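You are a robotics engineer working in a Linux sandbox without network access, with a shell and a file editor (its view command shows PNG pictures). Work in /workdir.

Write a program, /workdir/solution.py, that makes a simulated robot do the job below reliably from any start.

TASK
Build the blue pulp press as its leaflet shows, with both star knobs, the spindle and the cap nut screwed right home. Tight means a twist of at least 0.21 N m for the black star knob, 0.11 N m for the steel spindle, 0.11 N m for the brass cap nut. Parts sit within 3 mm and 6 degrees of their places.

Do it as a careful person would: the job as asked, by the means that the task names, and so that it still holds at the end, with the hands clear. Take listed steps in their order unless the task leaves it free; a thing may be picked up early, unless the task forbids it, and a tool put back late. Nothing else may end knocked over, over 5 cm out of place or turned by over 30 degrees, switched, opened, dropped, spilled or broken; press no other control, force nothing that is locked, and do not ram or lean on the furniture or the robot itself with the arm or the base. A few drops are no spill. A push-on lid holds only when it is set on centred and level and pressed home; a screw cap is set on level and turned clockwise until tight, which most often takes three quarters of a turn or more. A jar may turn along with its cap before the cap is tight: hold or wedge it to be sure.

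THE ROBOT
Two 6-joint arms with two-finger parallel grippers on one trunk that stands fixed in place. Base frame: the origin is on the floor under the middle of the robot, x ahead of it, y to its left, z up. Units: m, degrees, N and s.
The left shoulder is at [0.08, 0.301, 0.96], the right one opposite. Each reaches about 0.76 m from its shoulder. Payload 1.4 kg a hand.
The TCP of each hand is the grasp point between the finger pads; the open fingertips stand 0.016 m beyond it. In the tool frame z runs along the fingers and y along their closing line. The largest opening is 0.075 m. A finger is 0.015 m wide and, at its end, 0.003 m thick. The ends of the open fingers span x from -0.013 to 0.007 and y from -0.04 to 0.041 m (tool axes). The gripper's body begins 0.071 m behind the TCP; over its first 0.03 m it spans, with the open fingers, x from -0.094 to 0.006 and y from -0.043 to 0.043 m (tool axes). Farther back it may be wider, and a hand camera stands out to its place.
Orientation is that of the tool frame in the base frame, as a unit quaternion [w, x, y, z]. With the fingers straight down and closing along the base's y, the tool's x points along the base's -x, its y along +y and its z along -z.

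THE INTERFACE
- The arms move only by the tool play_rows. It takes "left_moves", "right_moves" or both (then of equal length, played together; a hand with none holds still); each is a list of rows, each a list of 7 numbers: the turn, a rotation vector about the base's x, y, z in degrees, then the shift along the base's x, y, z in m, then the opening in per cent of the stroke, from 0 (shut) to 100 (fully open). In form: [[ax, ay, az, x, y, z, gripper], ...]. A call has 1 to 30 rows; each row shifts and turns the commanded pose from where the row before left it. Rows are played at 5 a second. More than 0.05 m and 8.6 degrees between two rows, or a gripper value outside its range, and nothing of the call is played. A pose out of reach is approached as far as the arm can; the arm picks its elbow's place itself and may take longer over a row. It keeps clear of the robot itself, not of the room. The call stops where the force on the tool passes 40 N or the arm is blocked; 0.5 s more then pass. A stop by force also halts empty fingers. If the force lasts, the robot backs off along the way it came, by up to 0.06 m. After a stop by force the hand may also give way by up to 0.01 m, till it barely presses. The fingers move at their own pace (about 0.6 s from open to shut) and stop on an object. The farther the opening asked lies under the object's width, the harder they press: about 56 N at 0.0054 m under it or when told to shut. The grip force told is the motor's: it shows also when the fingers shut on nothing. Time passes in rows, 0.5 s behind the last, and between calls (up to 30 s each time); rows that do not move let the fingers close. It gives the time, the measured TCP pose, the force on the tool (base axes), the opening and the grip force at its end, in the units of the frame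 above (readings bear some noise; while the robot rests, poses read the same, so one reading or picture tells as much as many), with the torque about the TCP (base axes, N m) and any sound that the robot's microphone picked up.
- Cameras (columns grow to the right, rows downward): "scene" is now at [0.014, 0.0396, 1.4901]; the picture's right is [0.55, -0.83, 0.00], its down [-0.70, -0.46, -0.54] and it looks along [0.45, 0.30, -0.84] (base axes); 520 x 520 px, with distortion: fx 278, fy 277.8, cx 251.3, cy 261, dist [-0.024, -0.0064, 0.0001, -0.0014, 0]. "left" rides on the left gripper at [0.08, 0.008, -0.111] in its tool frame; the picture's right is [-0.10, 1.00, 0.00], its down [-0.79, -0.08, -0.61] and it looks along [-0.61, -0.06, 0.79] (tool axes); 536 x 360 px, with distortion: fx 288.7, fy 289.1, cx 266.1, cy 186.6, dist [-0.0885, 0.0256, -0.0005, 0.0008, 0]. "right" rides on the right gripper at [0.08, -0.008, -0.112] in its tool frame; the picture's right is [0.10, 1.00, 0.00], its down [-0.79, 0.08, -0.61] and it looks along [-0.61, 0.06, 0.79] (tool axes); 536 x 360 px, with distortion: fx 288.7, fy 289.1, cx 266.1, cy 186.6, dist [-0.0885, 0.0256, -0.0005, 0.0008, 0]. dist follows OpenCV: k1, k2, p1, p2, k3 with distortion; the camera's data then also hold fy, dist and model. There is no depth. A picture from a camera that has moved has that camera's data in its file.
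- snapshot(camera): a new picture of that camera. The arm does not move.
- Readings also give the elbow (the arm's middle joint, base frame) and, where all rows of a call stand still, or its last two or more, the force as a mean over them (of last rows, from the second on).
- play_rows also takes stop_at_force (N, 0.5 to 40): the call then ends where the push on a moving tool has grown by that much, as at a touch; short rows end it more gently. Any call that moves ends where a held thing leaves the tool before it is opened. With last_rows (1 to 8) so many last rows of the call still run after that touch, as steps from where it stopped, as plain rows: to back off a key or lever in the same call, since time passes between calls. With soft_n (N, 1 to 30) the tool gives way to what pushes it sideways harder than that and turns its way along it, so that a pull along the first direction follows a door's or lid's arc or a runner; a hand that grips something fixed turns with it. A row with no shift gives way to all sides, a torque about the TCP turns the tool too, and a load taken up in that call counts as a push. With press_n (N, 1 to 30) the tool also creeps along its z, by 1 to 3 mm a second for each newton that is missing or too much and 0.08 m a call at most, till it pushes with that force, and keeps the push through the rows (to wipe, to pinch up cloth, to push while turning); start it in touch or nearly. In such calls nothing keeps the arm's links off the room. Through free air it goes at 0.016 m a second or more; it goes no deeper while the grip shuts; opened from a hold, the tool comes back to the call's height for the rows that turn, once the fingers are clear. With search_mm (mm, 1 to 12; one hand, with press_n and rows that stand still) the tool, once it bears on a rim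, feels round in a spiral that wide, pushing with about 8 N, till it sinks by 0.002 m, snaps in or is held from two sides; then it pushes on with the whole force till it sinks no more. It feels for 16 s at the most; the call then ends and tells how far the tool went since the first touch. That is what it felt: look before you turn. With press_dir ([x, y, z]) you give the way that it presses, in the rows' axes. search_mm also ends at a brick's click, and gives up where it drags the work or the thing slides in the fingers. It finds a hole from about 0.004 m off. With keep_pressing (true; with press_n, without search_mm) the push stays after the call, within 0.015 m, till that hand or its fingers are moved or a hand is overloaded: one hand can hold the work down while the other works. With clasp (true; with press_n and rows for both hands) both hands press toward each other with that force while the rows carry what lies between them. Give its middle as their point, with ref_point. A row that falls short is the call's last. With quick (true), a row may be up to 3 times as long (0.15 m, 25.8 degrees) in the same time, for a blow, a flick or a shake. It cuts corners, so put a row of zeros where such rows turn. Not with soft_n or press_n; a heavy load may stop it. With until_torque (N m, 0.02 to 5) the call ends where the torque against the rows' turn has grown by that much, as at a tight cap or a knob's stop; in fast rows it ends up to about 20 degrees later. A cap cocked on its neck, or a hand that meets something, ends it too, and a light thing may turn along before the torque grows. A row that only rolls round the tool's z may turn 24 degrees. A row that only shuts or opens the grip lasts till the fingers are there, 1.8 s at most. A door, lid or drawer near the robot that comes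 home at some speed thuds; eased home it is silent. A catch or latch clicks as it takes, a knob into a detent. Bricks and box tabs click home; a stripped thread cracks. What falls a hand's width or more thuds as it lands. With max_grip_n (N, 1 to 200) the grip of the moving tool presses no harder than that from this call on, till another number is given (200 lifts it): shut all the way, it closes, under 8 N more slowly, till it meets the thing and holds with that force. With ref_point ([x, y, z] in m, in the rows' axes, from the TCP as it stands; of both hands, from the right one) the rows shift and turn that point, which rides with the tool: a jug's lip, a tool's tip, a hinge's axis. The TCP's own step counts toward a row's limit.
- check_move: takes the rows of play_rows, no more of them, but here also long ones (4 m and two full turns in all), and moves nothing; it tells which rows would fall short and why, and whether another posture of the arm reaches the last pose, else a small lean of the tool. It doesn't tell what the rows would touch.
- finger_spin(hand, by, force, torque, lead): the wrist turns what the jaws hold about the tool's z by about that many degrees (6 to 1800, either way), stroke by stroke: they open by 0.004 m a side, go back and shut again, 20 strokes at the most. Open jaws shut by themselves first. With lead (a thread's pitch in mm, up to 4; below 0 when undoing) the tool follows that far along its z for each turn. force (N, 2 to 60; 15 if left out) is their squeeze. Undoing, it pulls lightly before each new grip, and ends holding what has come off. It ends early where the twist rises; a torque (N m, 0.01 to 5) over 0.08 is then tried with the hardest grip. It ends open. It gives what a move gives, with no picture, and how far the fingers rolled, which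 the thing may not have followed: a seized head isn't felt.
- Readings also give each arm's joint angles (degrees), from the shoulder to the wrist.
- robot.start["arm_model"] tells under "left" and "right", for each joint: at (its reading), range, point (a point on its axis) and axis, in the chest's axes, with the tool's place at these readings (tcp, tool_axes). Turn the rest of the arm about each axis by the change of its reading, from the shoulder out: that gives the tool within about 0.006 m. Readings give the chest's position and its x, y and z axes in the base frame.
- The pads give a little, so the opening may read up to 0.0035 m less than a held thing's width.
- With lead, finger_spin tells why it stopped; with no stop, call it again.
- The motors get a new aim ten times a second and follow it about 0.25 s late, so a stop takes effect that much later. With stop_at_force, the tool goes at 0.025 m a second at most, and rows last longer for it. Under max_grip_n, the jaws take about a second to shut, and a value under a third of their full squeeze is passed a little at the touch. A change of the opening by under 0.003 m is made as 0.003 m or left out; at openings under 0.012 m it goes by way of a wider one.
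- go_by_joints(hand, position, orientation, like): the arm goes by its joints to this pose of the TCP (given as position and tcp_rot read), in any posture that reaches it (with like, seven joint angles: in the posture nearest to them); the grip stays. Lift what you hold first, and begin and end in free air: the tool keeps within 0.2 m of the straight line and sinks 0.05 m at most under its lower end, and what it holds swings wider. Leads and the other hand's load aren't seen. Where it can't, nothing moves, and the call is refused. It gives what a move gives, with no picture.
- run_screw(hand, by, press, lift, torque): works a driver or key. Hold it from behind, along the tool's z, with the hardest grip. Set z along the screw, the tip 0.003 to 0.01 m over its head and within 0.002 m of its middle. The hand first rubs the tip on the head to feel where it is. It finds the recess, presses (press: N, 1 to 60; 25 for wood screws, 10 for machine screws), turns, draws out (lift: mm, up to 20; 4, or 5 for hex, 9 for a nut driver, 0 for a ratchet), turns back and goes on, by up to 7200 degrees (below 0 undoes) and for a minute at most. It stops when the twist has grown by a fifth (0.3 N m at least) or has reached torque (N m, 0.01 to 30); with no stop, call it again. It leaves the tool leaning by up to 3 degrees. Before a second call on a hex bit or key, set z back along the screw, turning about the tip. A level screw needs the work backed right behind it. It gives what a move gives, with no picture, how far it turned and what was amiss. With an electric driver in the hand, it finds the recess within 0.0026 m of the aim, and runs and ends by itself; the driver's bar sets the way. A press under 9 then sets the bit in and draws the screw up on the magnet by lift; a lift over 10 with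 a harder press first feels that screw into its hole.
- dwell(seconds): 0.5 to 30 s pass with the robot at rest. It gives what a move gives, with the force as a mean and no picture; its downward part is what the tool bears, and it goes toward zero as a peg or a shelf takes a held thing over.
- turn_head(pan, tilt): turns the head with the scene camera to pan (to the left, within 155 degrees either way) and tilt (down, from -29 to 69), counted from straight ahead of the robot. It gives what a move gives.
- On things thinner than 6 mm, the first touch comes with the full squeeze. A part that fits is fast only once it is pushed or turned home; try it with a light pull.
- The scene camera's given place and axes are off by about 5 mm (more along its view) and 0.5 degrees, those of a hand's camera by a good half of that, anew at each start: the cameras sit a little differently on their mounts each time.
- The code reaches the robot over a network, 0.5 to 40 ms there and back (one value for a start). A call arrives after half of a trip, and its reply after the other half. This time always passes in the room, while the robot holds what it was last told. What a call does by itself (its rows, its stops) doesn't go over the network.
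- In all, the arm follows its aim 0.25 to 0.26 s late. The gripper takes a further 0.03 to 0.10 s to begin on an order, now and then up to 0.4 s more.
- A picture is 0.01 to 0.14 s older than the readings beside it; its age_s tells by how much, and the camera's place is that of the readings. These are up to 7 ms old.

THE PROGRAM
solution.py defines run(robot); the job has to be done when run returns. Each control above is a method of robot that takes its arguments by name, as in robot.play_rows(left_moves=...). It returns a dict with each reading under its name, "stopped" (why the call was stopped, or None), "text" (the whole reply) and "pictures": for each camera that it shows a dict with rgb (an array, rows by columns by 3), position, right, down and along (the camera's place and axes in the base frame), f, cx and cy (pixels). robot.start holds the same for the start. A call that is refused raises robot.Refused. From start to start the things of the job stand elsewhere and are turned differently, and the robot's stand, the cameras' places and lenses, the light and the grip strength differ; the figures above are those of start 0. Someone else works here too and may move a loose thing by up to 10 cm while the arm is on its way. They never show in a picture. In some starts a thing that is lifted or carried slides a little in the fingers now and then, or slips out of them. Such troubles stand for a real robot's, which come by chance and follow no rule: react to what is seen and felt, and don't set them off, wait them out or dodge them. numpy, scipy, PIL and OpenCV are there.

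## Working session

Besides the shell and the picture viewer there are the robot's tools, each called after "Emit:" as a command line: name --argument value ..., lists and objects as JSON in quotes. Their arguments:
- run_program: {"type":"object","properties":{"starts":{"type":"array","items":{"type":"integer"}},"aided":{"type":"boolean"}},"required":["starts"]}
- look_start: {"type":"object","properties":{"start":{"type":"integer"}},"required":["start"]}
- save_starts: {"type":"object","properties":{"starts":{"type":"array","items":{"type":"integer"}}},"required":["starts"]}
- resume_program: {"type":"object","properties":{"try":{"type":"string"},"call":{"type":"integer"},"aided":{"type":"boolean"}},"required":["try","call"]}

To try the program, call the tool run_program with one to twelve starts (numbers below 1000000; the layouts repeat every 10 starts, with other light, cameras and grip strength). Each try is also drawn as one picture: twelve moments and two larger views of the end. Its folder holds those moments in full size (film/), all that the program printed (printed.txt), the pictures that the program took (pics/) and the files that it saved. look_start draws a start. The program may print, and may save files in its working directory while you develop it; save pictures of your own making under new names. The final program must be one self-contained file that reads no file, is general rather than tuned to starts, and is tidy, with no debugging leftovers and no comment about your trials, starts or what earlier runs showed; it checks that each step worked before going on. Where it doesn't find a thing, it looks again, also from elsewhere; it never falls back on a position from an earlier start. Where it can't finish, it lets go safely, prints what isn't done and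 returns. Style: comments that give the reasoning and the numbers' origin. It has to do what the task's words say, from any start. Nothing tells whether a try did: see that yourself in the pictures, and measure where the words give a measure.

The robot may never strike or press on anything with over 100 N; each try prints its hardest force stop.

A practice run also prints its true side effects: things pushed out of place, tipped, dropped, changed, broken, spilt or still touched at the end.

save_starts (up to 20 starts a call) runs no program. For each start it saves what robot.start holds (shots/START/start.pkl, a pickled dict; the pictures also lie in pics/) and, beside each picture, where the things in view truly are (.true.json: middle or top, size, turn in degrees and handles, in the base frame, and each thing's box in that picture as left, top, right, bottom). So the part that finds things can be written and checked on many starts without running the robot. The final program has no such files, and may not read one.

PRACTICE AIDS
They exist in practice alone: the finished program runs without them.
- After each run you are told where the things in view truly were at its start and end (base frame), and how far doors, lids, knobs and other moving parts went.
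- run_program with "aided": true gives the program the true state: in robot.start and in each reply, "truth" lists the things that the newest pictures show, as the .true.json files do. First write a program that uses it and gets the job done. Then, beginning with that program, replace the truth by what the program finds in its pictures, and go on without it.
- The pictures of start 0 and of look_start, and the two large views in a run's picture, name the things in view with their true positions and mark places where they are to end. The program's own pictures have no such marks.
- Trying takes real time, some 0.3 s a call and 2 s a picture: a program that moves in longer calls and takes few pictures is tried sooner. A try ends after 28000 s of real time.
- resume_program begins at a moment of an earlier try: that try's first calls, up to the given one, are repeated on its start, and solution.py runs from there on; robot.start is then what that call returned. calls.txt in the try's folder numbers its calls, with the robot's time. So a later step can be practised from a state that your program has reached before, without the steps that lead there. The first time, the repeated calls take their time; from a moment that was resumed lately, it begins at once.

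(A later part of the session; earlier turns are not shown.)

```bash
cd /workdir; cat src/45_search.py
```

```text
# ------------------------------------------------------------ finding things on the table

# Ranges of brightness, warmth (log red over blue) and greenness, with the table as white.
MATERIALS = {
    "blue": ((0.15, 0.6), (-1.1, -0.4), (-0.05, 0.22)),
    "wood": ((0.4, 1.05), (0.35, 0.95), (-0.02, 0.14)),
    "brass": ((0.3, 1.3), (0.45, 2.5), (0.14, 0.8)),
    "red": ((0.15, 0.55), (0.6, 1.7), (-0.8, -0.22)),
    "black": ((-1, 0.35), (-0.25, 0.25), (-0.12, 0.18)),
    "steel": ((0.2, 2), (-0.25, 0.25), (-0.06, 0.22)),
    "white": ((0.55, 1.5), (-0.12, 0.12), (-0.06, 0.06)),
}
MADE_OF = dict(base="blue", yoke="blue", holder="wood", ram="wood", nut="brass", wheel="red",
               knob="black", cup="white", disc="white", dish="steel", basket="steel",
               pillar="steel", spindle="steel")


def tints(view, centre):
    """A picture's brightness, warmth and greenness against the table round `centre`."""
    x, y = grid(*[np.linspace(-0.3, 0.3, 40)] * 2)
    P = centre + np.c_[x, y, 0 * x]
    smooth = cv2.GaussianBlur(view.rgb.astype(np.float32), (0, 0), 0.8)
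    uv = view.project(P[view.shows(P, [])])
    seen = sampled(smooth, uv[None])[0] if len(uv) > 50 else smooth.reshape(-1, 3)
    seen = seen[np.argsort(seen.sum(1))]
    rgb = smooth / np.median(seen[int(0.55 * len(seen)):int(0.9 * len(seen))], 0)
    r, g, b = np.log(rgb + 0.02).transpose(2, 0, 1)
    return np.dstack([rgb.mean(2), r - b, g - (r + b) / 2])


def likeness(tint, material):
    """1 inside a material's ranges, fading to 0 just outside."""
    low, high = np.array(MATERIALS[material], np.float32).T
    return np.clip(1 - (np.maximum(low - tint, tint - high) / [0.08, 0.1, 0.04]).max(-1), 0, 1)


def innards(shape):
    """Points well inside a shape: from any side they show its colour."""
    low, high = shape.skin.min(0), shape.skin.max(0)
    P = np.random.default_rng(0).uniform(low, high, (4000, 3))
    depth = -shape.distance(P)
    return P[depth > min(0.5 * depth.max(), 3 * MM)][:40]


def unblocked(view, known, table):
    """Where a picture shows neither the robot itself nor things that are known."""
    u, v = grid(*[np.arange(1.5, n, 4) for n in view.size])
    lens = np.c_[np.diag(view.focal), view.middle]
    xy = cv2.undistortPoints(np.c_[u, v][:, None], np.r_[lens, [[0, 0, 1]]], view.lens)[:, 0]
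    rays = unit(np.c_[xy, np.ones(len(xy))]) @ view.camera.T[:3, :3].T
    far = (view.eye[2] - table) / np.maximum(-rays[:, 2:], 0.2)
    clear = in_sight(view.eye + rays * far, view.eye, view.hands + list(known), view.balls)
    clear = np.float32(clear.reshape(len(set(u)), -1).T)
    return cv2.resize(cv2.erode(clear, np.ones((3, 3)), borderValue=0), tuple(view.size))


class Chart:
    """Pictures laid on level planes over the table and averaged. An edge or a colour stays
    sharp only on the plane at its own height, so a shape can be slid over all of them."""

    CELL = 2 * MM

    def __init__(self, views, origin, size, known=()):
        self.views, self.origin = views, origin
        self.cells = (np.array(size) / (4 * self.CELL)).astype(int) * 4
        self.tints = [tints(v, origin[:3, 3]) for v in views]
        self.open = [unblocked(v, known, origin[2, 3]) for v in views]
        self.layers = {}

    def place(self, i, j, z=0.0):
        """The pose of cell (i, j), which counts along the origin's x and y."""
        middle = (self.cells - 1) / 2
        return self.origin @ shift((i - middle[0]) * self.CELL, (j - middle[1]) * self.CELL, z)

    def laid(self, z):
        """For each picture, its pixels on the plane at height z and how much they count."""
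        i, j = np.meshgrid(*[np.arange(1.5, n, 4) for n in self.cells], indexing="ij")
        P = self.place(i, j, z)[..., :3, 3]
        for view, clear in zip(self.views, self.open):
            uv = view.project(P).astype(np.float32)
            sight = view.eye - P
            detail = view.focal[0] * MM * np.sqrt(np.abs(sight[..., 2]) / norm(sight) ** 3)
            weight = cv2.erode(np.float32(sampled(clear, uv) * np.minimum(detail, 0.8)),
                               np.ones((3, 3)))
            yield [cv2.resize(a, tuple(self.cells[::-1])) for a in (uv, weight)]

    def layer(self, z, cue):
        """The mean over the pictures of a cue on the plane at z mm."""
        if (z, cue) not in self.layers:
            total, weights = 0, 0.05
            for view, tint, (uv, weight) in zip(self.views, self.tints, self.laid(z * MM)):
                if cue == "edges":
                    # Complex numbers, their angle twice that of the edge's normal.
                    gy, gx = slopes(sampled(view.rgb, uv))
                    xx, yy, xy = (cv2.GaussianBlur((a * b).sum(2), (0, 0), 0.7)
                                  for a, b in ((gx, gx), (gy, gy), (gx, gy)))
                    value = (xx - yy + 2j * xy) / (xx + yy + (2 * FAINT_EDGE) ** 2)
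                elif cue == "glints":
                    # Bare steel is full of small lights and darks; shadows are smooth.
                    busy = np.minimum(np.hypot(*map(norm, view.slope)) / CLEAR_EDGE, 1)
                    bare = cv2.erode(np.float32(likeness(tint, "steel")), np.ones((3, 3)))
                    value = sampled(cv2.GaussianBlur(busy * bare, (0, 0), 1), uv)
                elif cue == "vivid":
                    value = np.float32(norm(sampled(tint, uv)[..., 1:] - [0, 0.05]) > 0.4)
                else:
                    value = likeness(sampled(tint, uv), cue)
                total, weights = total + value * weight, weights + weight
            self.layers[z, cue] = np.complex64(total / weights)
        return self.layers[z, cue]

    def slide(self, cue, P, factors=1):
        """For each cell, the mean of a cue at points P from it, each times its factor."""
        total, step = np.zeros(self.cells, np.complex64), 4 if cue == "edges" else 8
        for p, factor in zip(P, np.complex64(factors * np.ones(len(P)))):
            layer = self.layer(step * int(round(p[2] / MM / step)), cue)
            d = np.rint(p[:2] / self.CELL).astype(int).clip(-self.cells, self.cells)
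            here, there = (tuple(map(slice, np.maximum(e, 0), self.cells + np.minimum(e, 0)))
                           for e in (-d, d))
            total[here] += layer[there] * factor
        return total.real / len(P)

    def candidates(self, name, rest, yaws, count):
        """The likeliest poses of a part that rests as in `rest`, turned by one of the yaws."""
        shape = SHAPES[name]
        above = carried(inverse(rest), carried(rest, shape.centre) + [0, 0, 1])
        P, tangent = shape.edges(above)
        keep = ~shape.hides(P, above) & (np.abs(tangent @ rest[2, :3]) < 0.4)
        every = 1 + keep.sum() // 100
        P, tangent, inner = P[keep][::every], tangent[keep][::every], innards(shape)
        a = np.linspace(0, 2 * np.pi, 30, endpoint=False)
        round_it = shape.centre + np.c_[0 * a, 30 * np.sin(a), 58 * np.cos(a)] * MM
        merit = []
        for T in turn("z", np.array(yaws, float)) @ rest:
            if name == "spindle":
                # It mirrors the table and is too small to show an outline from afar.
                merit.append(self.slide("glints", carried(T, inner))
                             - self.slide("glints", carried(T, round_it)))
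            else:
                factors = -np.exp(-2j * np.radians(bearing(tangent @ T[:3, :3].T)))
                hue = self.slide(MADE_OF[name], carried(T, inner[:12]))
                merit.append(self.slide("edges", carried(T, P), factors) * np.minimum(hue / 0.6, 1))
        best, yaw, found = np.max(merit, 0), np.array(yaws)[np.argmax(merit, 0)], []
        while len(found) < count and best.max() > 0.03:
            i, j = np.unravel_index(best.argmax(), best.shape)
            found.append(self.place(i, j) @ turn("z", yaw[i, j]) @ rest)
            cv2.circle(best, (int(j), int(i)), int(0.6 * shape.radius / self.CELL), 0, -1)
        return found

    def colour_share(self, thing, things):
        """How much of a thing has its material's colour, where it is in sight."""
        P, shares = carried(thing.T, innards(thing.shape)), [[0]]
        for view, tint in zip(self.views, self.tints):
            uv = view.project(P[view.shows(P, things)])
            if len(uv):
                shares.append(likeness(sampled(tint, uv[None])[0], MADE_OF[thing.name]))
        return np.concatenate(shares).mean()


# The spindle mirrors the table, so that its outline alone is too faint to go by. These weights
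# were fitted to pictures of it and of its look-alikes. Each row is for 100 samples of a region;
# the columns are for being in sight at all, vivid colour, fine detail, a tint unlike that of
# the surroundings, and slopes along and across the axis (for edges: their normal).
SPINDLE_WEIGHTS = np.float32([[-3.3, 0.0, 2.5, 3.1, 4.1, 0.0],      # thread
                              [-0.1, -1.8, 0.2, 2.8, 0.0, -1.3],    # collar
                              [-1.0, -1.5, 1.0, 3.3, 0.0, 2.2],     # shaft and tip
                              [-0.6, 1.5, 0.0, -0.4, -2.7, -0.4],   # the 6 mm round it
                              [-2.0, 1.1, 4.4, -2.4, 10.9, -1.6]])  # edges


def steel_cues(view, things, table):
    """Two images: the first four cues of SPINDLE_WEIGHTS, and the products of the slopes.
    Other colourless things and the leaflet are blanked out."""
    blur = lambda image, width: cv2.GaussianBlur(np.float32(image), (0, 0), width)
    tint, level = tints(view, table), np.log(view.rgb.mean(2) + 20)
    grey = np.float32(likeness(tint, "steel"))
    bare = cv2.erode(grey, np.ones((3, 3)))
    detail = blur(np.square(blur(level, 0.8) - blur(level, 2)), 1)
    green = np.uint8(np.clip(128 + 400 * tint[..., 2], 0, 255))
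    unlike = np.minimum(np.abs(np.float32(green) - cv2.medianBlur(green, 41)) / 24, 1)
    plain = [t for t in things if MADE_OF.get(t.name, "white") in ("white", "black", "steel")]
    clear, (gx, gy) = unblocked(view, plain, table[2]), view.slope
    return (np.dstack([clear, clear * (1 - grey), clear * bare * detail / (detail + 0.03 ** 2),
                       clear * bare * unlike]),
            np.dstack([clear * bare * blur((a * b).sum(2), 0.7)
                       for a, b in ((gx, gx), (gy, gy), (gx, gy))]))


def spindle_regions(T, eye):
    """Points 1.5 mm apart on a plane through the spindle that faces the eye, and which of
    its regions is seen at each."""
    middle, eye = SHAPES["spindle"].centre, carried(inverse(T), eye)
    aside = unit(np.cross([0, 0, 1], middle - eye))
    a, b = np.mgrid[-35:36, -14:15] * 1.5 * MM
    P = middle + np.outer(a, np.cross(unit(middle - eye), aside)) + np.outer(b, aside)
    rays, region = 0.12 * unit(P - eye), np.full(len(P), -1)
    far_to_near = list(zip(SHAPES["spindle"].solids, (0, 0, 1, 2, 2)))[::1 if eye[2] > middle[2] else -1]
    for (solid, _), number in far_to_near:
        region[solid.blocks(P - rays / 2, rays, 0)] = number
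    apart = cv2.distanceTransform(np.uint8(region < 0).reshape(a.shape), cv2.DIST_L2, 3).ravel()
    region[(apart > 0) & (apart < 4.5)] = 3
    return carried(T, P[region >= 0]), region[region >= 0]


def spindle_merits(view, cues, things, poses, moves):
    """A table of the evidence for the spindle at each pose, shifted by each of the moves.
    One close picture gives 6 to 18 where it is, and seldom over 4 by chance."""
    merits = np.zeros((len(poses), len(moves)))
    for merit, T in zip(merits, poses):
        spindle = Thing("spindle", SHAPES["spindle"], T)
        P, region = spindle_regions(T, view.eye)
        shown, middle = view.shows(P, things), carried(T, spindle.shape.centre)
        if shown.any() and view.inside(view.project(middle)):
            _, edges, normals, _ = view.edges(spindle, things + [spindle])
            axis = unit(view.project(middle + MM * T[:3, 2]) - view.project(middle))
            x, y = np.float32(np.r_[np.tile(axis, (shown.sum(), 1)), normals]).T
            uv = (np.r_[view.project(P[shown]), edges]
                  + (view.project(middle + moves) - view.project(middle))[:, None])
            xx, yy, xy = sampled(cues[1], uv).transpose(2, 0, 1)
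            along = np.maximum(xx * x * x + yy * y * y + 2 * xy * x * y, 0)
            slope = np.dstack([along, np.maximum(xx + yy - along, 0)])
            seen = np.dstack([sampled(cues[0], uv), slope / (slope + 0.06 ** 2)])
            weights = SPINDLE_WEIGHTS[np.r_[region[shown], np.full(len(edges), 4)]]
            merit += seen.reshape(len(moves), -1) @ weights.ravel() / 100
    return merits
```

```bash
cd /workdir && ls && wc -l src/*.py dev/*.py && cat dev/cfg.py dev/t_go.py dev/log.py
```

```text
F.pkl
G.pkl
a1.py
a2.py
a3.py
a4.py
a5.py
a6.py
a7.py
a8.py
a9.py
b1.py
b2.py
b3.py
b4.py
b5.py
build.py
c1.py
c2.py
c3.py
c4.py
c5.py
c6.py
cams.pkl
cams2.pkl
cl.py
d1.py
d2.py
d3.py
d4.py
d5.py
d6.py
d7.py
d8.py
d9.py
dev
ds
dsu.py
e.py
e1.py
e2.py
e3.py
e4.py
e5.py
e6.py
e7.py
e8.py
e9.py
ed.py
exp
h1.py
kin.py
lay.py
lay2.py
lay3.py
lays.pkl
lint.py
m1.py
m2.py
m3.py
m4.py
m5.py
m6.py
m7.py
m8.py
m9.py
mk_lay.py
mock.py
off.py
old
p1.py
p2.py
p3.py
pics
plot.py
q1.py
q2.py
q3.py
q4.py
q5.py
q6.py
q7.py
q8.py
q9.py
r1.py
resume.txt
rk.py
rk2.py
rk3.py
rk4.py
rk5.py
rk6.py
rk7.py
runs
s1.py
s2.py
s3.py
s4.py
s5.py
s6.py
s7.py
s8.py
sh.py
sh2.py
sheet.py
shots
sl.py
solution.py
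sp.pkl
sp2.pkl
spd.py
src
start0
util.py
v.py
v2.py
v3.py
v4.py
v5.py
   344 src/10_shapes.py
    88 src/20_parts.py
   149 src/30_kinematics.py
   175 src/40_vision.py
   226 src/45_search.py
   237 src/50_arm.py
   173 src/60_room.py
   365 src/70_survey.py
   245 src/75_planning.py
   317 src/80_handling.py
    81 src/85_screwing.py
   169 src/90_run.py
     4 dev/cfg.py
   102 dev/log.py
    52 dev/t_go.py
    41 dev/t_knob.py
    26 dev/t_settle.py
    19 dev/t_survey.py
    41 dev/t_sync.py
  2854 total
LIMIT[0]=7000
LOW=('cup','dish','disc','basket','ram')
SKIP={}
STRESS={51:'nut',54:'nut',55:'knob'}
_advance=Job.advance
def advance(s,thing,seat):
    r=_advance(s,thing,seat)
    if r: say('   truth',truth_of(s,thing.name));checkpoint(s,thing.name)
    if r and thing.name==STRESS.get(START): STRESS.pop(START);stress(s,thing,seat,np.arange(2,40,2.5))
    return r
Job.advance=advance
def stress(s,thing,seat,levels):
    arm,grasp,spins=s.plan_strokes(thing,seat)
    s.surround(arm,thing,grasp,spins[0]-bearing((inverse(seat.T)@thing.T)[:3,0]),0.014)
    axis=pose(seat.T[:3,:3],thing.T[:3,3]);arm.grip(0,56);T0=arm.hand.T;k=arm.name
    try:
      for a in levels:
        q=arm.joints(axis@grasp.tool(spins[0]-a));arm.play(arm.aims_along([q]),3);r=s.robot.last
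        say('   stress',a,'turned',round(-bearing((arm.hand.T@inverse(T0))[:3,0]),1),'M',r[k+'_moment'],'F',r[k+'_ft_force'],'w',arm.opening)
    except Halted:pass
    arm.relax();arm.grip(grasp.gape(.014));s.eye_on(arm,thing,1);say('   truth',truth_of(s,thing.name),truth_of(s,'base'));arm.rise(.045)
_screw=Screwing.screw
def screw(s,thing,seat):
    say('   truth before',truth_of(s,thing.name));_screw(s,thing,seat)
Screwing.screw=screw
_check=Handling.check_seat
def check_seat(s,arms,thing,seat,rise):
    try:_check(s,arms,thing,seat,rise)
    except Mishap as e:
        say('   truth',truth_of(s,thing.name));raise
Handling.check_seat=check_seat
_order=Job.order
Job.order=lambda s:[x for x in _order(s) if x[0].name not in SKIP.get(START,())]
_eye=Handling.eye_on
def eye_on(s,arm,thing,reach):
    r=_eye(s,arm,thing,reach)
    if thing.parent or thing.name=='spindle': say('   true',truth_of(s,thing.name))
    return r
Handling.eye_on=eye_on
_again=Survey.find_again
def find_again(s,thing):
    try:_again(s,thing)
    finally:say('   truth',truth_of(s,thing.name),'believed',carried(thing.T,thing.shape.centre).round(3).tolist())
Survey.find_again=find_again
def run(robot):
    R=Tap(robot);s=None
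    try:
        s=Job(R);V=s.survey()
        dump(dict(s=s,V=V,truth=list(R.truth.values()),moves=MOVES),'log.pkl');checkpoint(s,'survey')
        say([(t.name,t.T[:3,3].round(3).tolist()) for t in s.things])
        s.build()
    except Done as e:say('done',e)
    except Exception: say(traceback.format_exc())
    try: s.finish()
    except Exception: say(traceback.format_exc())
    dump(dict(moves=MOVES,calls=R.calls),'calls.pkl')
import pickle, time, traceback, re, resource
np.set_printoptions(suppress=True,precision=2,linewidth=170)
class Done(Exception):pass
LIMIT=[3600]
class Tap:
    def __init__(s,robot):
        s.r=robot;s.start=robot.start;s.Refused=robot.Refused;s.calls=[];s.truth={};s.last=robot.start;s.t0=time.time();s.note(robot.start)
    def note(s,r):
        T=r.get('truth') or []
        s.now=T
        for t in T: s.truth[(t['name'],tuple(np.round(t['centre'],3)))]=t
    def __getattr__(s,n):
        if n.startswith('__'): raise AttributeError(n)
        f=getattr(s.r,n)
        def g(**k):
            if time.time()-s.t0>LIMIT[0]: LIMIT[0]+=200;raise Done('wall limit')
            r=f(**k);s.note(r)
            if 't' in r and 'left_position' in r:s.last=r
            s.calls.append((n,k,{a:b for a,b in r.items() if a not in('pictures',)}))
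            odd=[l for l in r.get('text','').split('\n') if re.search('sound|heard|thud|crack|click',l)]
            if r.get('stopped') or odd or 'out of reach' in r.get('text',''): say('   !',n,r.get('stopped'),odd,r.get('sound'),[(r.get(a+'_moment'),r.get(a+'_ft_force')) for a in SIDES if a+'_moves' in k])
            return r
        return g
    def __reduce__(s): return (dict,())
MOVES=[]
_move=Arm.move
def move(self,corners,pace=1.0,free=True,*a,**k):
    q0=self.q.copy();r=_move(self,corners,pace,free,*a,**k)
    MOVES.append(dict(arm=self.name,q0=q0,goal=np.array(corners[-1]),q=self.q.copy(),aim=self.aim.copy(),read=self.reading.copy(),way=self.way.copy(),free=free,held=self.held and self.held.name,rest=k.get('rest',3),pace=pace));return r
Arm.move=move
def _gs(s): return {k:v for k,v in s.__dict__.items() if k!='slope'}
def _ss(s,d): s.__dict__.update(d);s.slope=slopes(s.rgb)
View.__getstate__=_gs;View.__setstate__=_ss
class Pk(pickle.Pickler):
    def persistent_id(s,o):
        if isinstance(o,Shape):
            for k,v in SHAPES.items():
                if v is o:return 'S'+k
        if o is TRUNK:return 'T'
        if isinstance(o,Tap):return 'R'
    def reducer_override(s,o):
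        if isinstance(o,type) and o.__name__ in globals() and globals()[o.__name__] is o and o.__module__==Shape.__module__: return (eval,("__import__('builtins').SOL['%s']"%o.__name__,))
        return NotImplemented
import builtins;builtins.SOL=globals()
def dump(o,f):
    with open(f,'wb') as h: Pk(h).dump(o)
LOGF=open('dev.txt','w')
def say(*a): print(*a,file=LOGF,flush=True)
import os
os.makedirs('my',exist_ok=True)
def overlay(v,subjects,things,sc=2,gamma=0.8):
    im=cv2.resize((255*(v.rgb/255.)**gamma).astype(np.uint8),None,fx=sc,fy=sc,interpolation=cv2.INTER_CUBIC)
    for t in subjects:
        P,uv,n,sh=v.edges(t,things)
        if not len(P):continue
        d,w=v.match(uv,n,2)
        for p,ok in zip(uv,(abs(d)<1)&(w>0.1)):
            x,y=((p+.5)*sc-.5).round().astype(int);im[y:y+2,x:x+2]=(0,255,0) if ok else (255,0,0)
    return im
NOTE=[0]
def fmt(x):
    if isinstance(x,np.ndarray) and x.shape==(6,): return str((x*[1,1,1,1e3,1e3,1e3]).round(1))
    if isinstance(x,(float,np.floating)): return '%.4f'%x if abs(x)<.1 else '%.2f'%x
    if isinstance(x,(tuple,list)): return ' '.join(map(fmt,x))
    return str(x)
def note(s,kind,*a):
    if a and (isinstance(a[0],View) or isinstance(a[0],list) and isinstance(a[0][0],View)):
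        V=a[0] if isinstance(a[0],list) else [a[0]];S=a[1] if isinstance(a[1],list) else [a[1]];NOTE[0]+=1
        for i,v in enumerate(V): cv2.imwrite('my/%03d_%d.jpg'%(NOTE[0],i),overlay(v,S,s.things)[:,:,::-1])
        dump(dict(kind=kind,views=V,subjects=S,things=s.things,truth=s.robot.now,arms=s.arms),'my/%03d.pkl'%NOTE[0])
        a=('#%d'%NOTE[0],)+a[2:]
        if S[-1].parent in [x.hand for x in s.arms] and S[-1].name in PARTS: a+=('inhand',(carried(S[-1].local,[0,0,PARTS[S[-1].name].pinch*MM])*1e3).round(1),np.degrees(np.arctan2(-S[-1].local[0,2],-S[-1].local[2,2])).round(1))
    say('[%d]'%(len(s.robot.calls)+s.robot.base),kind,fmt(a))
Room.note=note
Tap.base=0
_trim=Arm.trim
def trim(s,goal,slack,point=np.zeros(3),*aa,**k):
    o=[];p=s.play
    def play(*a,**k):
        p(*a,**k);o.append((gap(s.hand.T@shift(*point),goal@shift(*point))[3:]*1e3).round(1).tolist())
    o.append((gap(s.hand.T@shift(*point),goal@shift(*point))[3:]*1e3).round(1).tolist())
    s.play=play
    try: r=_trim(s,goal,slack,point,*aa,**k)
    finally: del s.play
    say('   trim',str(o[:-1]).replace(' ','').replace('],[',' '),'rot',gap(s.hand.T,goal)[:3].round(1));return r
Arm.trim=trim
def checkpoint(s,tag):
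    n=len(s.robot.calls)+s.robot.base;dump(s,'my/at%d.pkl'%n);say('== checkpoint',tag,n,'t',s.robot.last['t'],'wall',round(time.time()-s.robot.t0),'cpu',round(time.process_time()),'MB',resource.getrusage(0).ru_maxrss//1000)
class Up(pickle.Unpickler):
    def persistent_load(s,k): return SHAPES[k[1:]] if k[0]=='S' else TRUNK if k=='T' else s.R
def restore(R,f):
    u=Up(open(f,'rb'));u.R=R;R.base=int(f.split('/at')[1][:-4]);return u.load()
def truth_of(s,name):
    return [(t['centre'],t.get('yaw'),t.get('tilt')) for t in s.robot.now if t['name'].endswith(name)]
START=int(os.getcwd().split('start')[-1].split('/')[0]) if 'start' in os.getcwd() else -1
say('start',START,os.getcwd())
def true_pose(s,name):
    """truth of the newest pictures, in the program's frame"""
    T=list(s.robot.truth.values());b=[t for t in T if t['name'].endswith('base')][-1];t=[t for t in T if t['name'].endswith(name)][-1]
    TB=shift(*b['centre'][:2],.74)@turn('z',b['yaw']+0.)@at(y=29.5);c=np.array(t['centre'])
    P=shift(*c)@turn('z',t.get('yaw',0)+0.)@turn('y',-t['tilt'])@at(z=-43)
    return s.base.T@inverse(TB)@P
```

```bash
cd /workdir && cat src/75_planning.py
```

```text
# -------------------------------------------------------------------- choosing the grasps
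# The press stands too far off for fingers that point straight down. So the hand is tilted
# about its closing line: the pads stay upright, and a part stays as level as it was taken.

PINCH = np.array([0, 0, 8 * MM])    # where the pads hold a part, in the tool's frame
TIP = shift(z=0.016)                # the fingers' ends
SHAFT = 9.8 * MM                    # of the spindle, between its collar and its tip
SPINS = np.arange(0.0, 360, 7.5)


class Grasp(NamedTuple):
    unspun: np.ndarray      # the tool's pose in the part's frame
    width: float

    def tool(self, spin):
        return turn("z", spin) @ self.unspun

    def gape(self, spare):
        return min(self.width + (spare / 2 if self.width == SHAFT else spare), WIDEST)


@functools.cache
def grasps(name):
    """All ways to hold a part, and a table over them and the spins about the part's axis
    of how good they are: 0 where the hand would meet the part short of its pads."""
    part, pinch = PARTS[name], shift(*-PINCH)
    found = [Grasp(at(z=part.pinch) @ turn("y", -tilt) @ DOWN @ pinch, part.width * MM)
             for tilt in range(-180, 180, 5)]
    if name == "spindle":
        # Where it lies across the reach, the fingertips take its collar by the two faces.
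        found += [Grasp(at(16, z=44) @ turn("y", -90) @ turn("z", roll) @ pinch, 15.5 * MM)
                  for roll in (90, -90)]
        # Its shaft may be within reach where the collar is not.
        found += [Grasp(at(z=66.5) @ turn("y", -tilt) @ DOWN @ at(z=-11), SHAFT)
                  for tilt in range(-70, -15, 5)]
    good = np.zeros((len(found), len(SPINS)))
    for row, grasp in zip(good, found):
        balls = np.r_[finger_balls(grasp.width + 4 * MM), body_balls(1)[3]]
        P = carried(grasp.tool(SPINS), balls[:, :3]).reshape(-1, 3)
        row[:] = (SHAPES[name].distance(P).reshape(len(SPINS), -1) > balls[:, 3]).all(1)
        row *= 1 if grasp.width == part.width * MM else 0.5 if grasp.width == SHAFT else 0.9
    return found, good


class Carry(NamedTuple):
    """One pick and place: the spins are about the part's axis, at its start and its goal."""
    arm: Arm
    grasp: Grasp
    spin: float
    spin_there: float
    origin: np.ndarray      # where the part is taken from
    stop: np.ndarray        # a resting place on the way, or None for the part's seat


class Planner(Survey):

    setbacks = 0        # with each one the choice gets more random, so as not to repeat it

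    def ease(self, arm, tools, opening, rise, thing):
        """How comfortably an arm reaches tool poses, and those up to `rise` above them: 0 where
        it can't, and 1 with 15 degrees to each joint's limit and 8 mm round the hand. The elbow
        gets more: near full stretch it opens by a degree for each mm that the goal is off."""
        Q = arm.joints(np.array([tools, raised(tools, rise / 2), raised(tools, rise), shift(z=rise) @ tools]))
        bend = Q[..., 2] - arm.offset[2] - CROOK
        ease = np.minimum((arm.leeway(Q) - 2) / 13, (bend - 12) / 24).min(0).clip(0, 1)
        for q in Q:
            if ease.any():
                room = self.clearance(arm, q[ease > 0], finger_balls(opening), [thing], alone=True)
                ease[ease > 0] = np.minimum(ease[ease > 0], np.clip((room - MM) / (7 * MM), 0, 1))
        return ease

    def holds(self, thing, T, rise=0.05, spare=0.018):
        """The ease of a part's grasps at the pose T: a table over arms, grasps and spins."""
        found, good = grasps(thing.name)
        tools = T @ np.array([grasp.tool(SPINS) for grasp in found])
        # A tilt of 25 degrees reaches well and leaves the camera a good view. Pads that lean
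        # by over 30 degrees can't get round a lying part, but for a shaft that has room under it.
        good = good * (1 - (155 - lean(tools)) ** 2 / 8000) * (lean(tools) > 105)
        good *= np.abs(tools[..., 2, 1]) < [[0.8 * (lean(T) > 45) if g.width == SHAFT else 0.5] for g in found]
        table = np.zeros((len(self.arms),) + good.shape)
        for ease, arm in zip(table, self.arms):
            for gape in {grasp.gape(spare) for grasp in found}:
                chosen = (good > 0) & np.array([[grasp.gape(spare) == gape] for grasp in found])
                ease[chosen] = good[chosen] * self.ease(arm, tools[chosen], gape, rise, thing)
        return table * self.dice.uniform(1 - min(0.25 * self.setbacks, 0.8), 1, table.shape[:2] + (1,))

    def resting_places(self, thing):
        """Poses in which a part could be put down for a new grasp: among the places where
        the parts first lay, the free one that is handiest for each arm, and for both."""
        P = self.bench
        room = np.min([apart(t, P + 5 * MM * UP) for t in self.things if t is not thing], 0)
        room -= thing.shape.radius
        away = np.array([norm((P - shoulder(arm.side))[:, :2]) for arm in self.arms])
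        rest = LYING if thing.name == "spindle" else np.eye(4)
        yaws = np.arange(0.0, 360, 30) if thing.name in ("spindle", "dish", "yoke") else np.zeros(1)
        places = []
        for distance in (*away, away.max(0)):
            merit = np.minimum(room, 0.07) - 0.5 * np.abs(distance - 0.35) - 9 * (room < 0.012)
            if merit.max() > -1:
                places += list(shift(*P[merit.argmax()]) @ turn("z", yaws) @ rest)
        return places

    def plan(self, thing, seat, begun=None, early=False):
        """The next carry towards a part's seat, or None if no hand gets at the part. It ends
        on the table if it's too `early` for the part, or if it was `begun` and went wrong."""
        part, found = PARTS[thing.name], grasps(thing.name)[0]
        period = len(SPINS) // part.turns if part.turns else 1

        def kept(table):
            # A part keeps its grasp through a carry, but for the spins that look alike.
            return neighbourly(table).reshape(-1, len(SPINS) // period, period)

        def link(a, b):
            return np.sqrt(a.max(1) * b.max(1))

        start = kept(self.holds(thing, thing.T))
        goal, stop = kept(self.holds(thing, seat.T, part.entry * MM + 0.03, 0.008)), None
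        direct = -1 if begun or early else link(start, goal).max()
        if begun:
            held = np.zeros((len(self.arms), len(found), len(SPINS)))
            held[self.arms.index(begun.arm), [g is begun.grasp for g in found], SPINS == begun.spin] = 1
            start = kept(held)
        if direct < 0.45 and start.any():
            places = self.resting_places(thing) + ([begun.origin] if begun else [])
            tables = [kept(self.holds(thing, T)) for T in places]
            onward = [link(a, goal).max() for a in tables]
            onward = [max(onward[i], *[0.6 * min(link(a, b).max(), more) for b, more in zip(tables, onward)])
                      for i, a in enumerate(tables)]
            merit = [0.6 * np.sqrt(link(start, a).max() * more) for a, more in zip(tables, onward)]
            self.note("staging", direct, max(merit, default=0), max(onward, default=0))
            if max(merit, default=0) > direct:
                goal, stop = tables[np.argmax(merit)], places[np.argmax(merit)]
        merit = link(start, goal)
        if not merit.any() or (stop is None and direct < 0):
            return None
        row, column = np.unravel_index(merit.argmax(), merit.shape)
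        spins = [SPINS[table[row, :, column].argmax() * period + column] for table in (start, goal)]
        self.note("plan", thing.name, merit.max(), row // len(found), row % len(found) * 5 - 180, *spins, stop is None)
        return Carry(self.arms[row // len(found)], found[row % len(found)], *spins,
                     begun.origin if begun else thing.T, stop)

    def plan_rake(self, thing):
        """For a part that lies too far off to be pinched: an arm, and its poses (from the
        part's origin) at the start and the end of a stroke that draws the part nearer with the
        shut fingertips. With the hand rolled on its side, its camera stays off the table."""
        centre, skin = spot_under(thing, self.table), carried(thing.T, thing.shape.skin)
        arm = min(self.arms, key=lambda a: norm(shoulder(a.side) - centre))
        heading, options = bearing(centre - shoulder(arm.side)), []
        near = [t for t in self.things if apart(t, centre + 5 * MM * UP) < thing.shape.radius + 0.06]
        tips, shanks = np.split(finger_balls(0), [30])
        P, r = tips[:, :3], tips[:, 3]

        def stages(X, more=0):
            """Poses over the start, and at the start, middle and end. The fingers are aimed
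            `up` mm over the table, which stops them if that is less than 0."""
            yaw, tilt, roll, along, across, up = X.T
            T = (shift(*centre) @ turn("z", heading + aside) @ at(along, across) @ turn("z", yaw - aside)
                 @ turn("y", -tilt) @ DOWN @ turn("z", roll) @ inverse(TIP))
            # The hand ends steeper than it began, so that the wrist stays where it is.
            twist = np.r_[-220 * np.cross(UP, pull), pull]
            T = np.array([nudged(T @ TIP, share * twist) for share in (0, 0, 0.5, 1)]) @ inverse(TIP)
            lowest = (carried(T, P)[..., 2] - r).min(-1)
            T[..., 2, 3] += self.table + np.maximum(up + more, 0) * MM - lowest
            T[0, :, 2, 3] += top(thing) - self.table + 0.012
            return T

        def merit(X):
            """The worst of a stroke's margins: 0 where it just works, and 1 with ease."""
            T = stages(X)
            Q, B = arm.joints(T), carried(T[1], P)
            spare = np.min([apart(t, B + rise * UP) - r for t in near for rise in (0, 8 * MM)], (0, 2))
            B = carried(stages(X, 3)[1], P)     # the hand may be this much too high
            bite = r - apart(thing, B + 8 * MM * unit(pull))
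            touch = (B[np.arange(len(B)), bite.argmax(1)] - centre) / MM
            room = np.min([self.clearance(arm, q, shanks, [thing], True) for q in Q], 0)
            # The push goes through the part's middle, and so low that nothing topples.
            margins = np.minimum([
                (arm.leeway(Q).min(0) - 2) / 3, (room / MM - 3) / 6, (spare / MM - 1) / 2.5,
                (bite.max(1) / MM - 2) / 3, 1.5 - np.abs(np.cross(touch, unit(pull))[:, 2]) / 4,
                (15 - touch[:, 2]) / 5], 1)
            return margins.min(0) + 0.1 * margins.mean(0) - 0.1

        reach = thing.shape.radius / MM + 8
        low, high = np.array([[-50, 25, -115, -reach, -10, -3], [50, 80, 115, reach, 10, 9]])
        for aside in (0, -20, 20, -40, 40, -60, 60):
            pull = -turn("z", heading + aside)[:3, 0] * (0.045 if abs(aside) < 30 else 0.03)
            if any(apart(t, np.r_[skin + pull / 2, skin + pull]).min() < 0 for t in near if t is not thing):
                continue
            # Random strokes first; then the best are varied, by less and less.
            X = self.dice.uniform(low, high, (20000, 6))
            T = stages(X)[:2]
            ends = carried(T[1], TIP[:3, 3])
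            X = X[(arm.leeway(arm.joints(T)).min(0) > 0) & (apart(thing, ends) > 2 * MM)
                  & (apart(thing, ends + 9 * MM * unit(pull)) < 2 * MM)][:600]
            for scatter in np.geomspace(0.07, 0.01, 12) if len(X) else ():
                best = X[np.argsort(-merit(X))[:25]]
                varied = self.dice.normal(self.dice.choice(best, 200), scatter * (high - low))
                X = np.r_[best, varied.clip(low, high)]
            if len(X) and (worst := merit(X[:1])[0]) > 0:
                eased = self.holds(thing, shift(*pull) @ thing.T).max()
                self.note("rake", aside, worst, eased)
                stroke = at(z=2 * min(X[0, 5], 0)) @ stages(X[:1])[1::2, 0]
                options.append((worst + min(eased, 0.5) - abs(aside) / 100, stroke))
        if options:
            return arm, *(shift(*-thing.T[:3, 3]) @ max(options, key=lambda option: option[0])[1])
        return None

    def plan_strokes(self, thing, seat):
        """The arm, the grasp and the run of spins that turn a part best. A long stroke saves
        regrips, but its ends must not be awkward."""
        table = self.holds(thing, seat.T, PARTS[thing.name].thread * MM + 0.03, 0.012)
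        worst, best = table, (0,)
        for n in range(1, 19):
            worst = np.minimum(worst, np.roll(table, n, -1))
            merit = np.minimum(worst, 0.7) * n / (n + 4) + 0.05 * worst
            if merit.max() > best[0]:
                best = (merit.max(), n, *np.unravel_index(merit.argmax(), merit.shape))
        if not best[0]:
            raise Mishap(f"no hand can turn the {thing.name}")
        _, n, side, row, first = best
        self.note("strokes", thing.name, best[0], side, row * 5 - 180, SPINS[first], n * 7.5)
        return self.arms[side], grasps(thing.name)[0][row], SPINS[first] - SPINS[:n + 1]


def raised(tool, rise):
    """A tool pose moved up along the plane of its pads."""
    up = UP - tool[..., 2:3, 1] * tool[..., :3, 1]
    return pose(tool[..., :3, :3], tool[..., :3, 3] + rise * up / up[..., 2:])


def apart(thing, P):
    """The distances of points from a thing."""
    return thing.shape.distance(carried(inverse(thing.T), P.reshape(-1, 3))).reshape(P.shape[:-1])


def top(thing):
    return carried(thing.T, thing.shape.skin)[:, 2].max()


def neighbourly(ease):
    """Prefers the middle of a range of good spins."""
    return np.where(ease > 0, 0.6 * ease + 0.4 * np.mean(
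        [np.roll(ease, k, -1) for k in range(-4, 5)], 0), 0)
```

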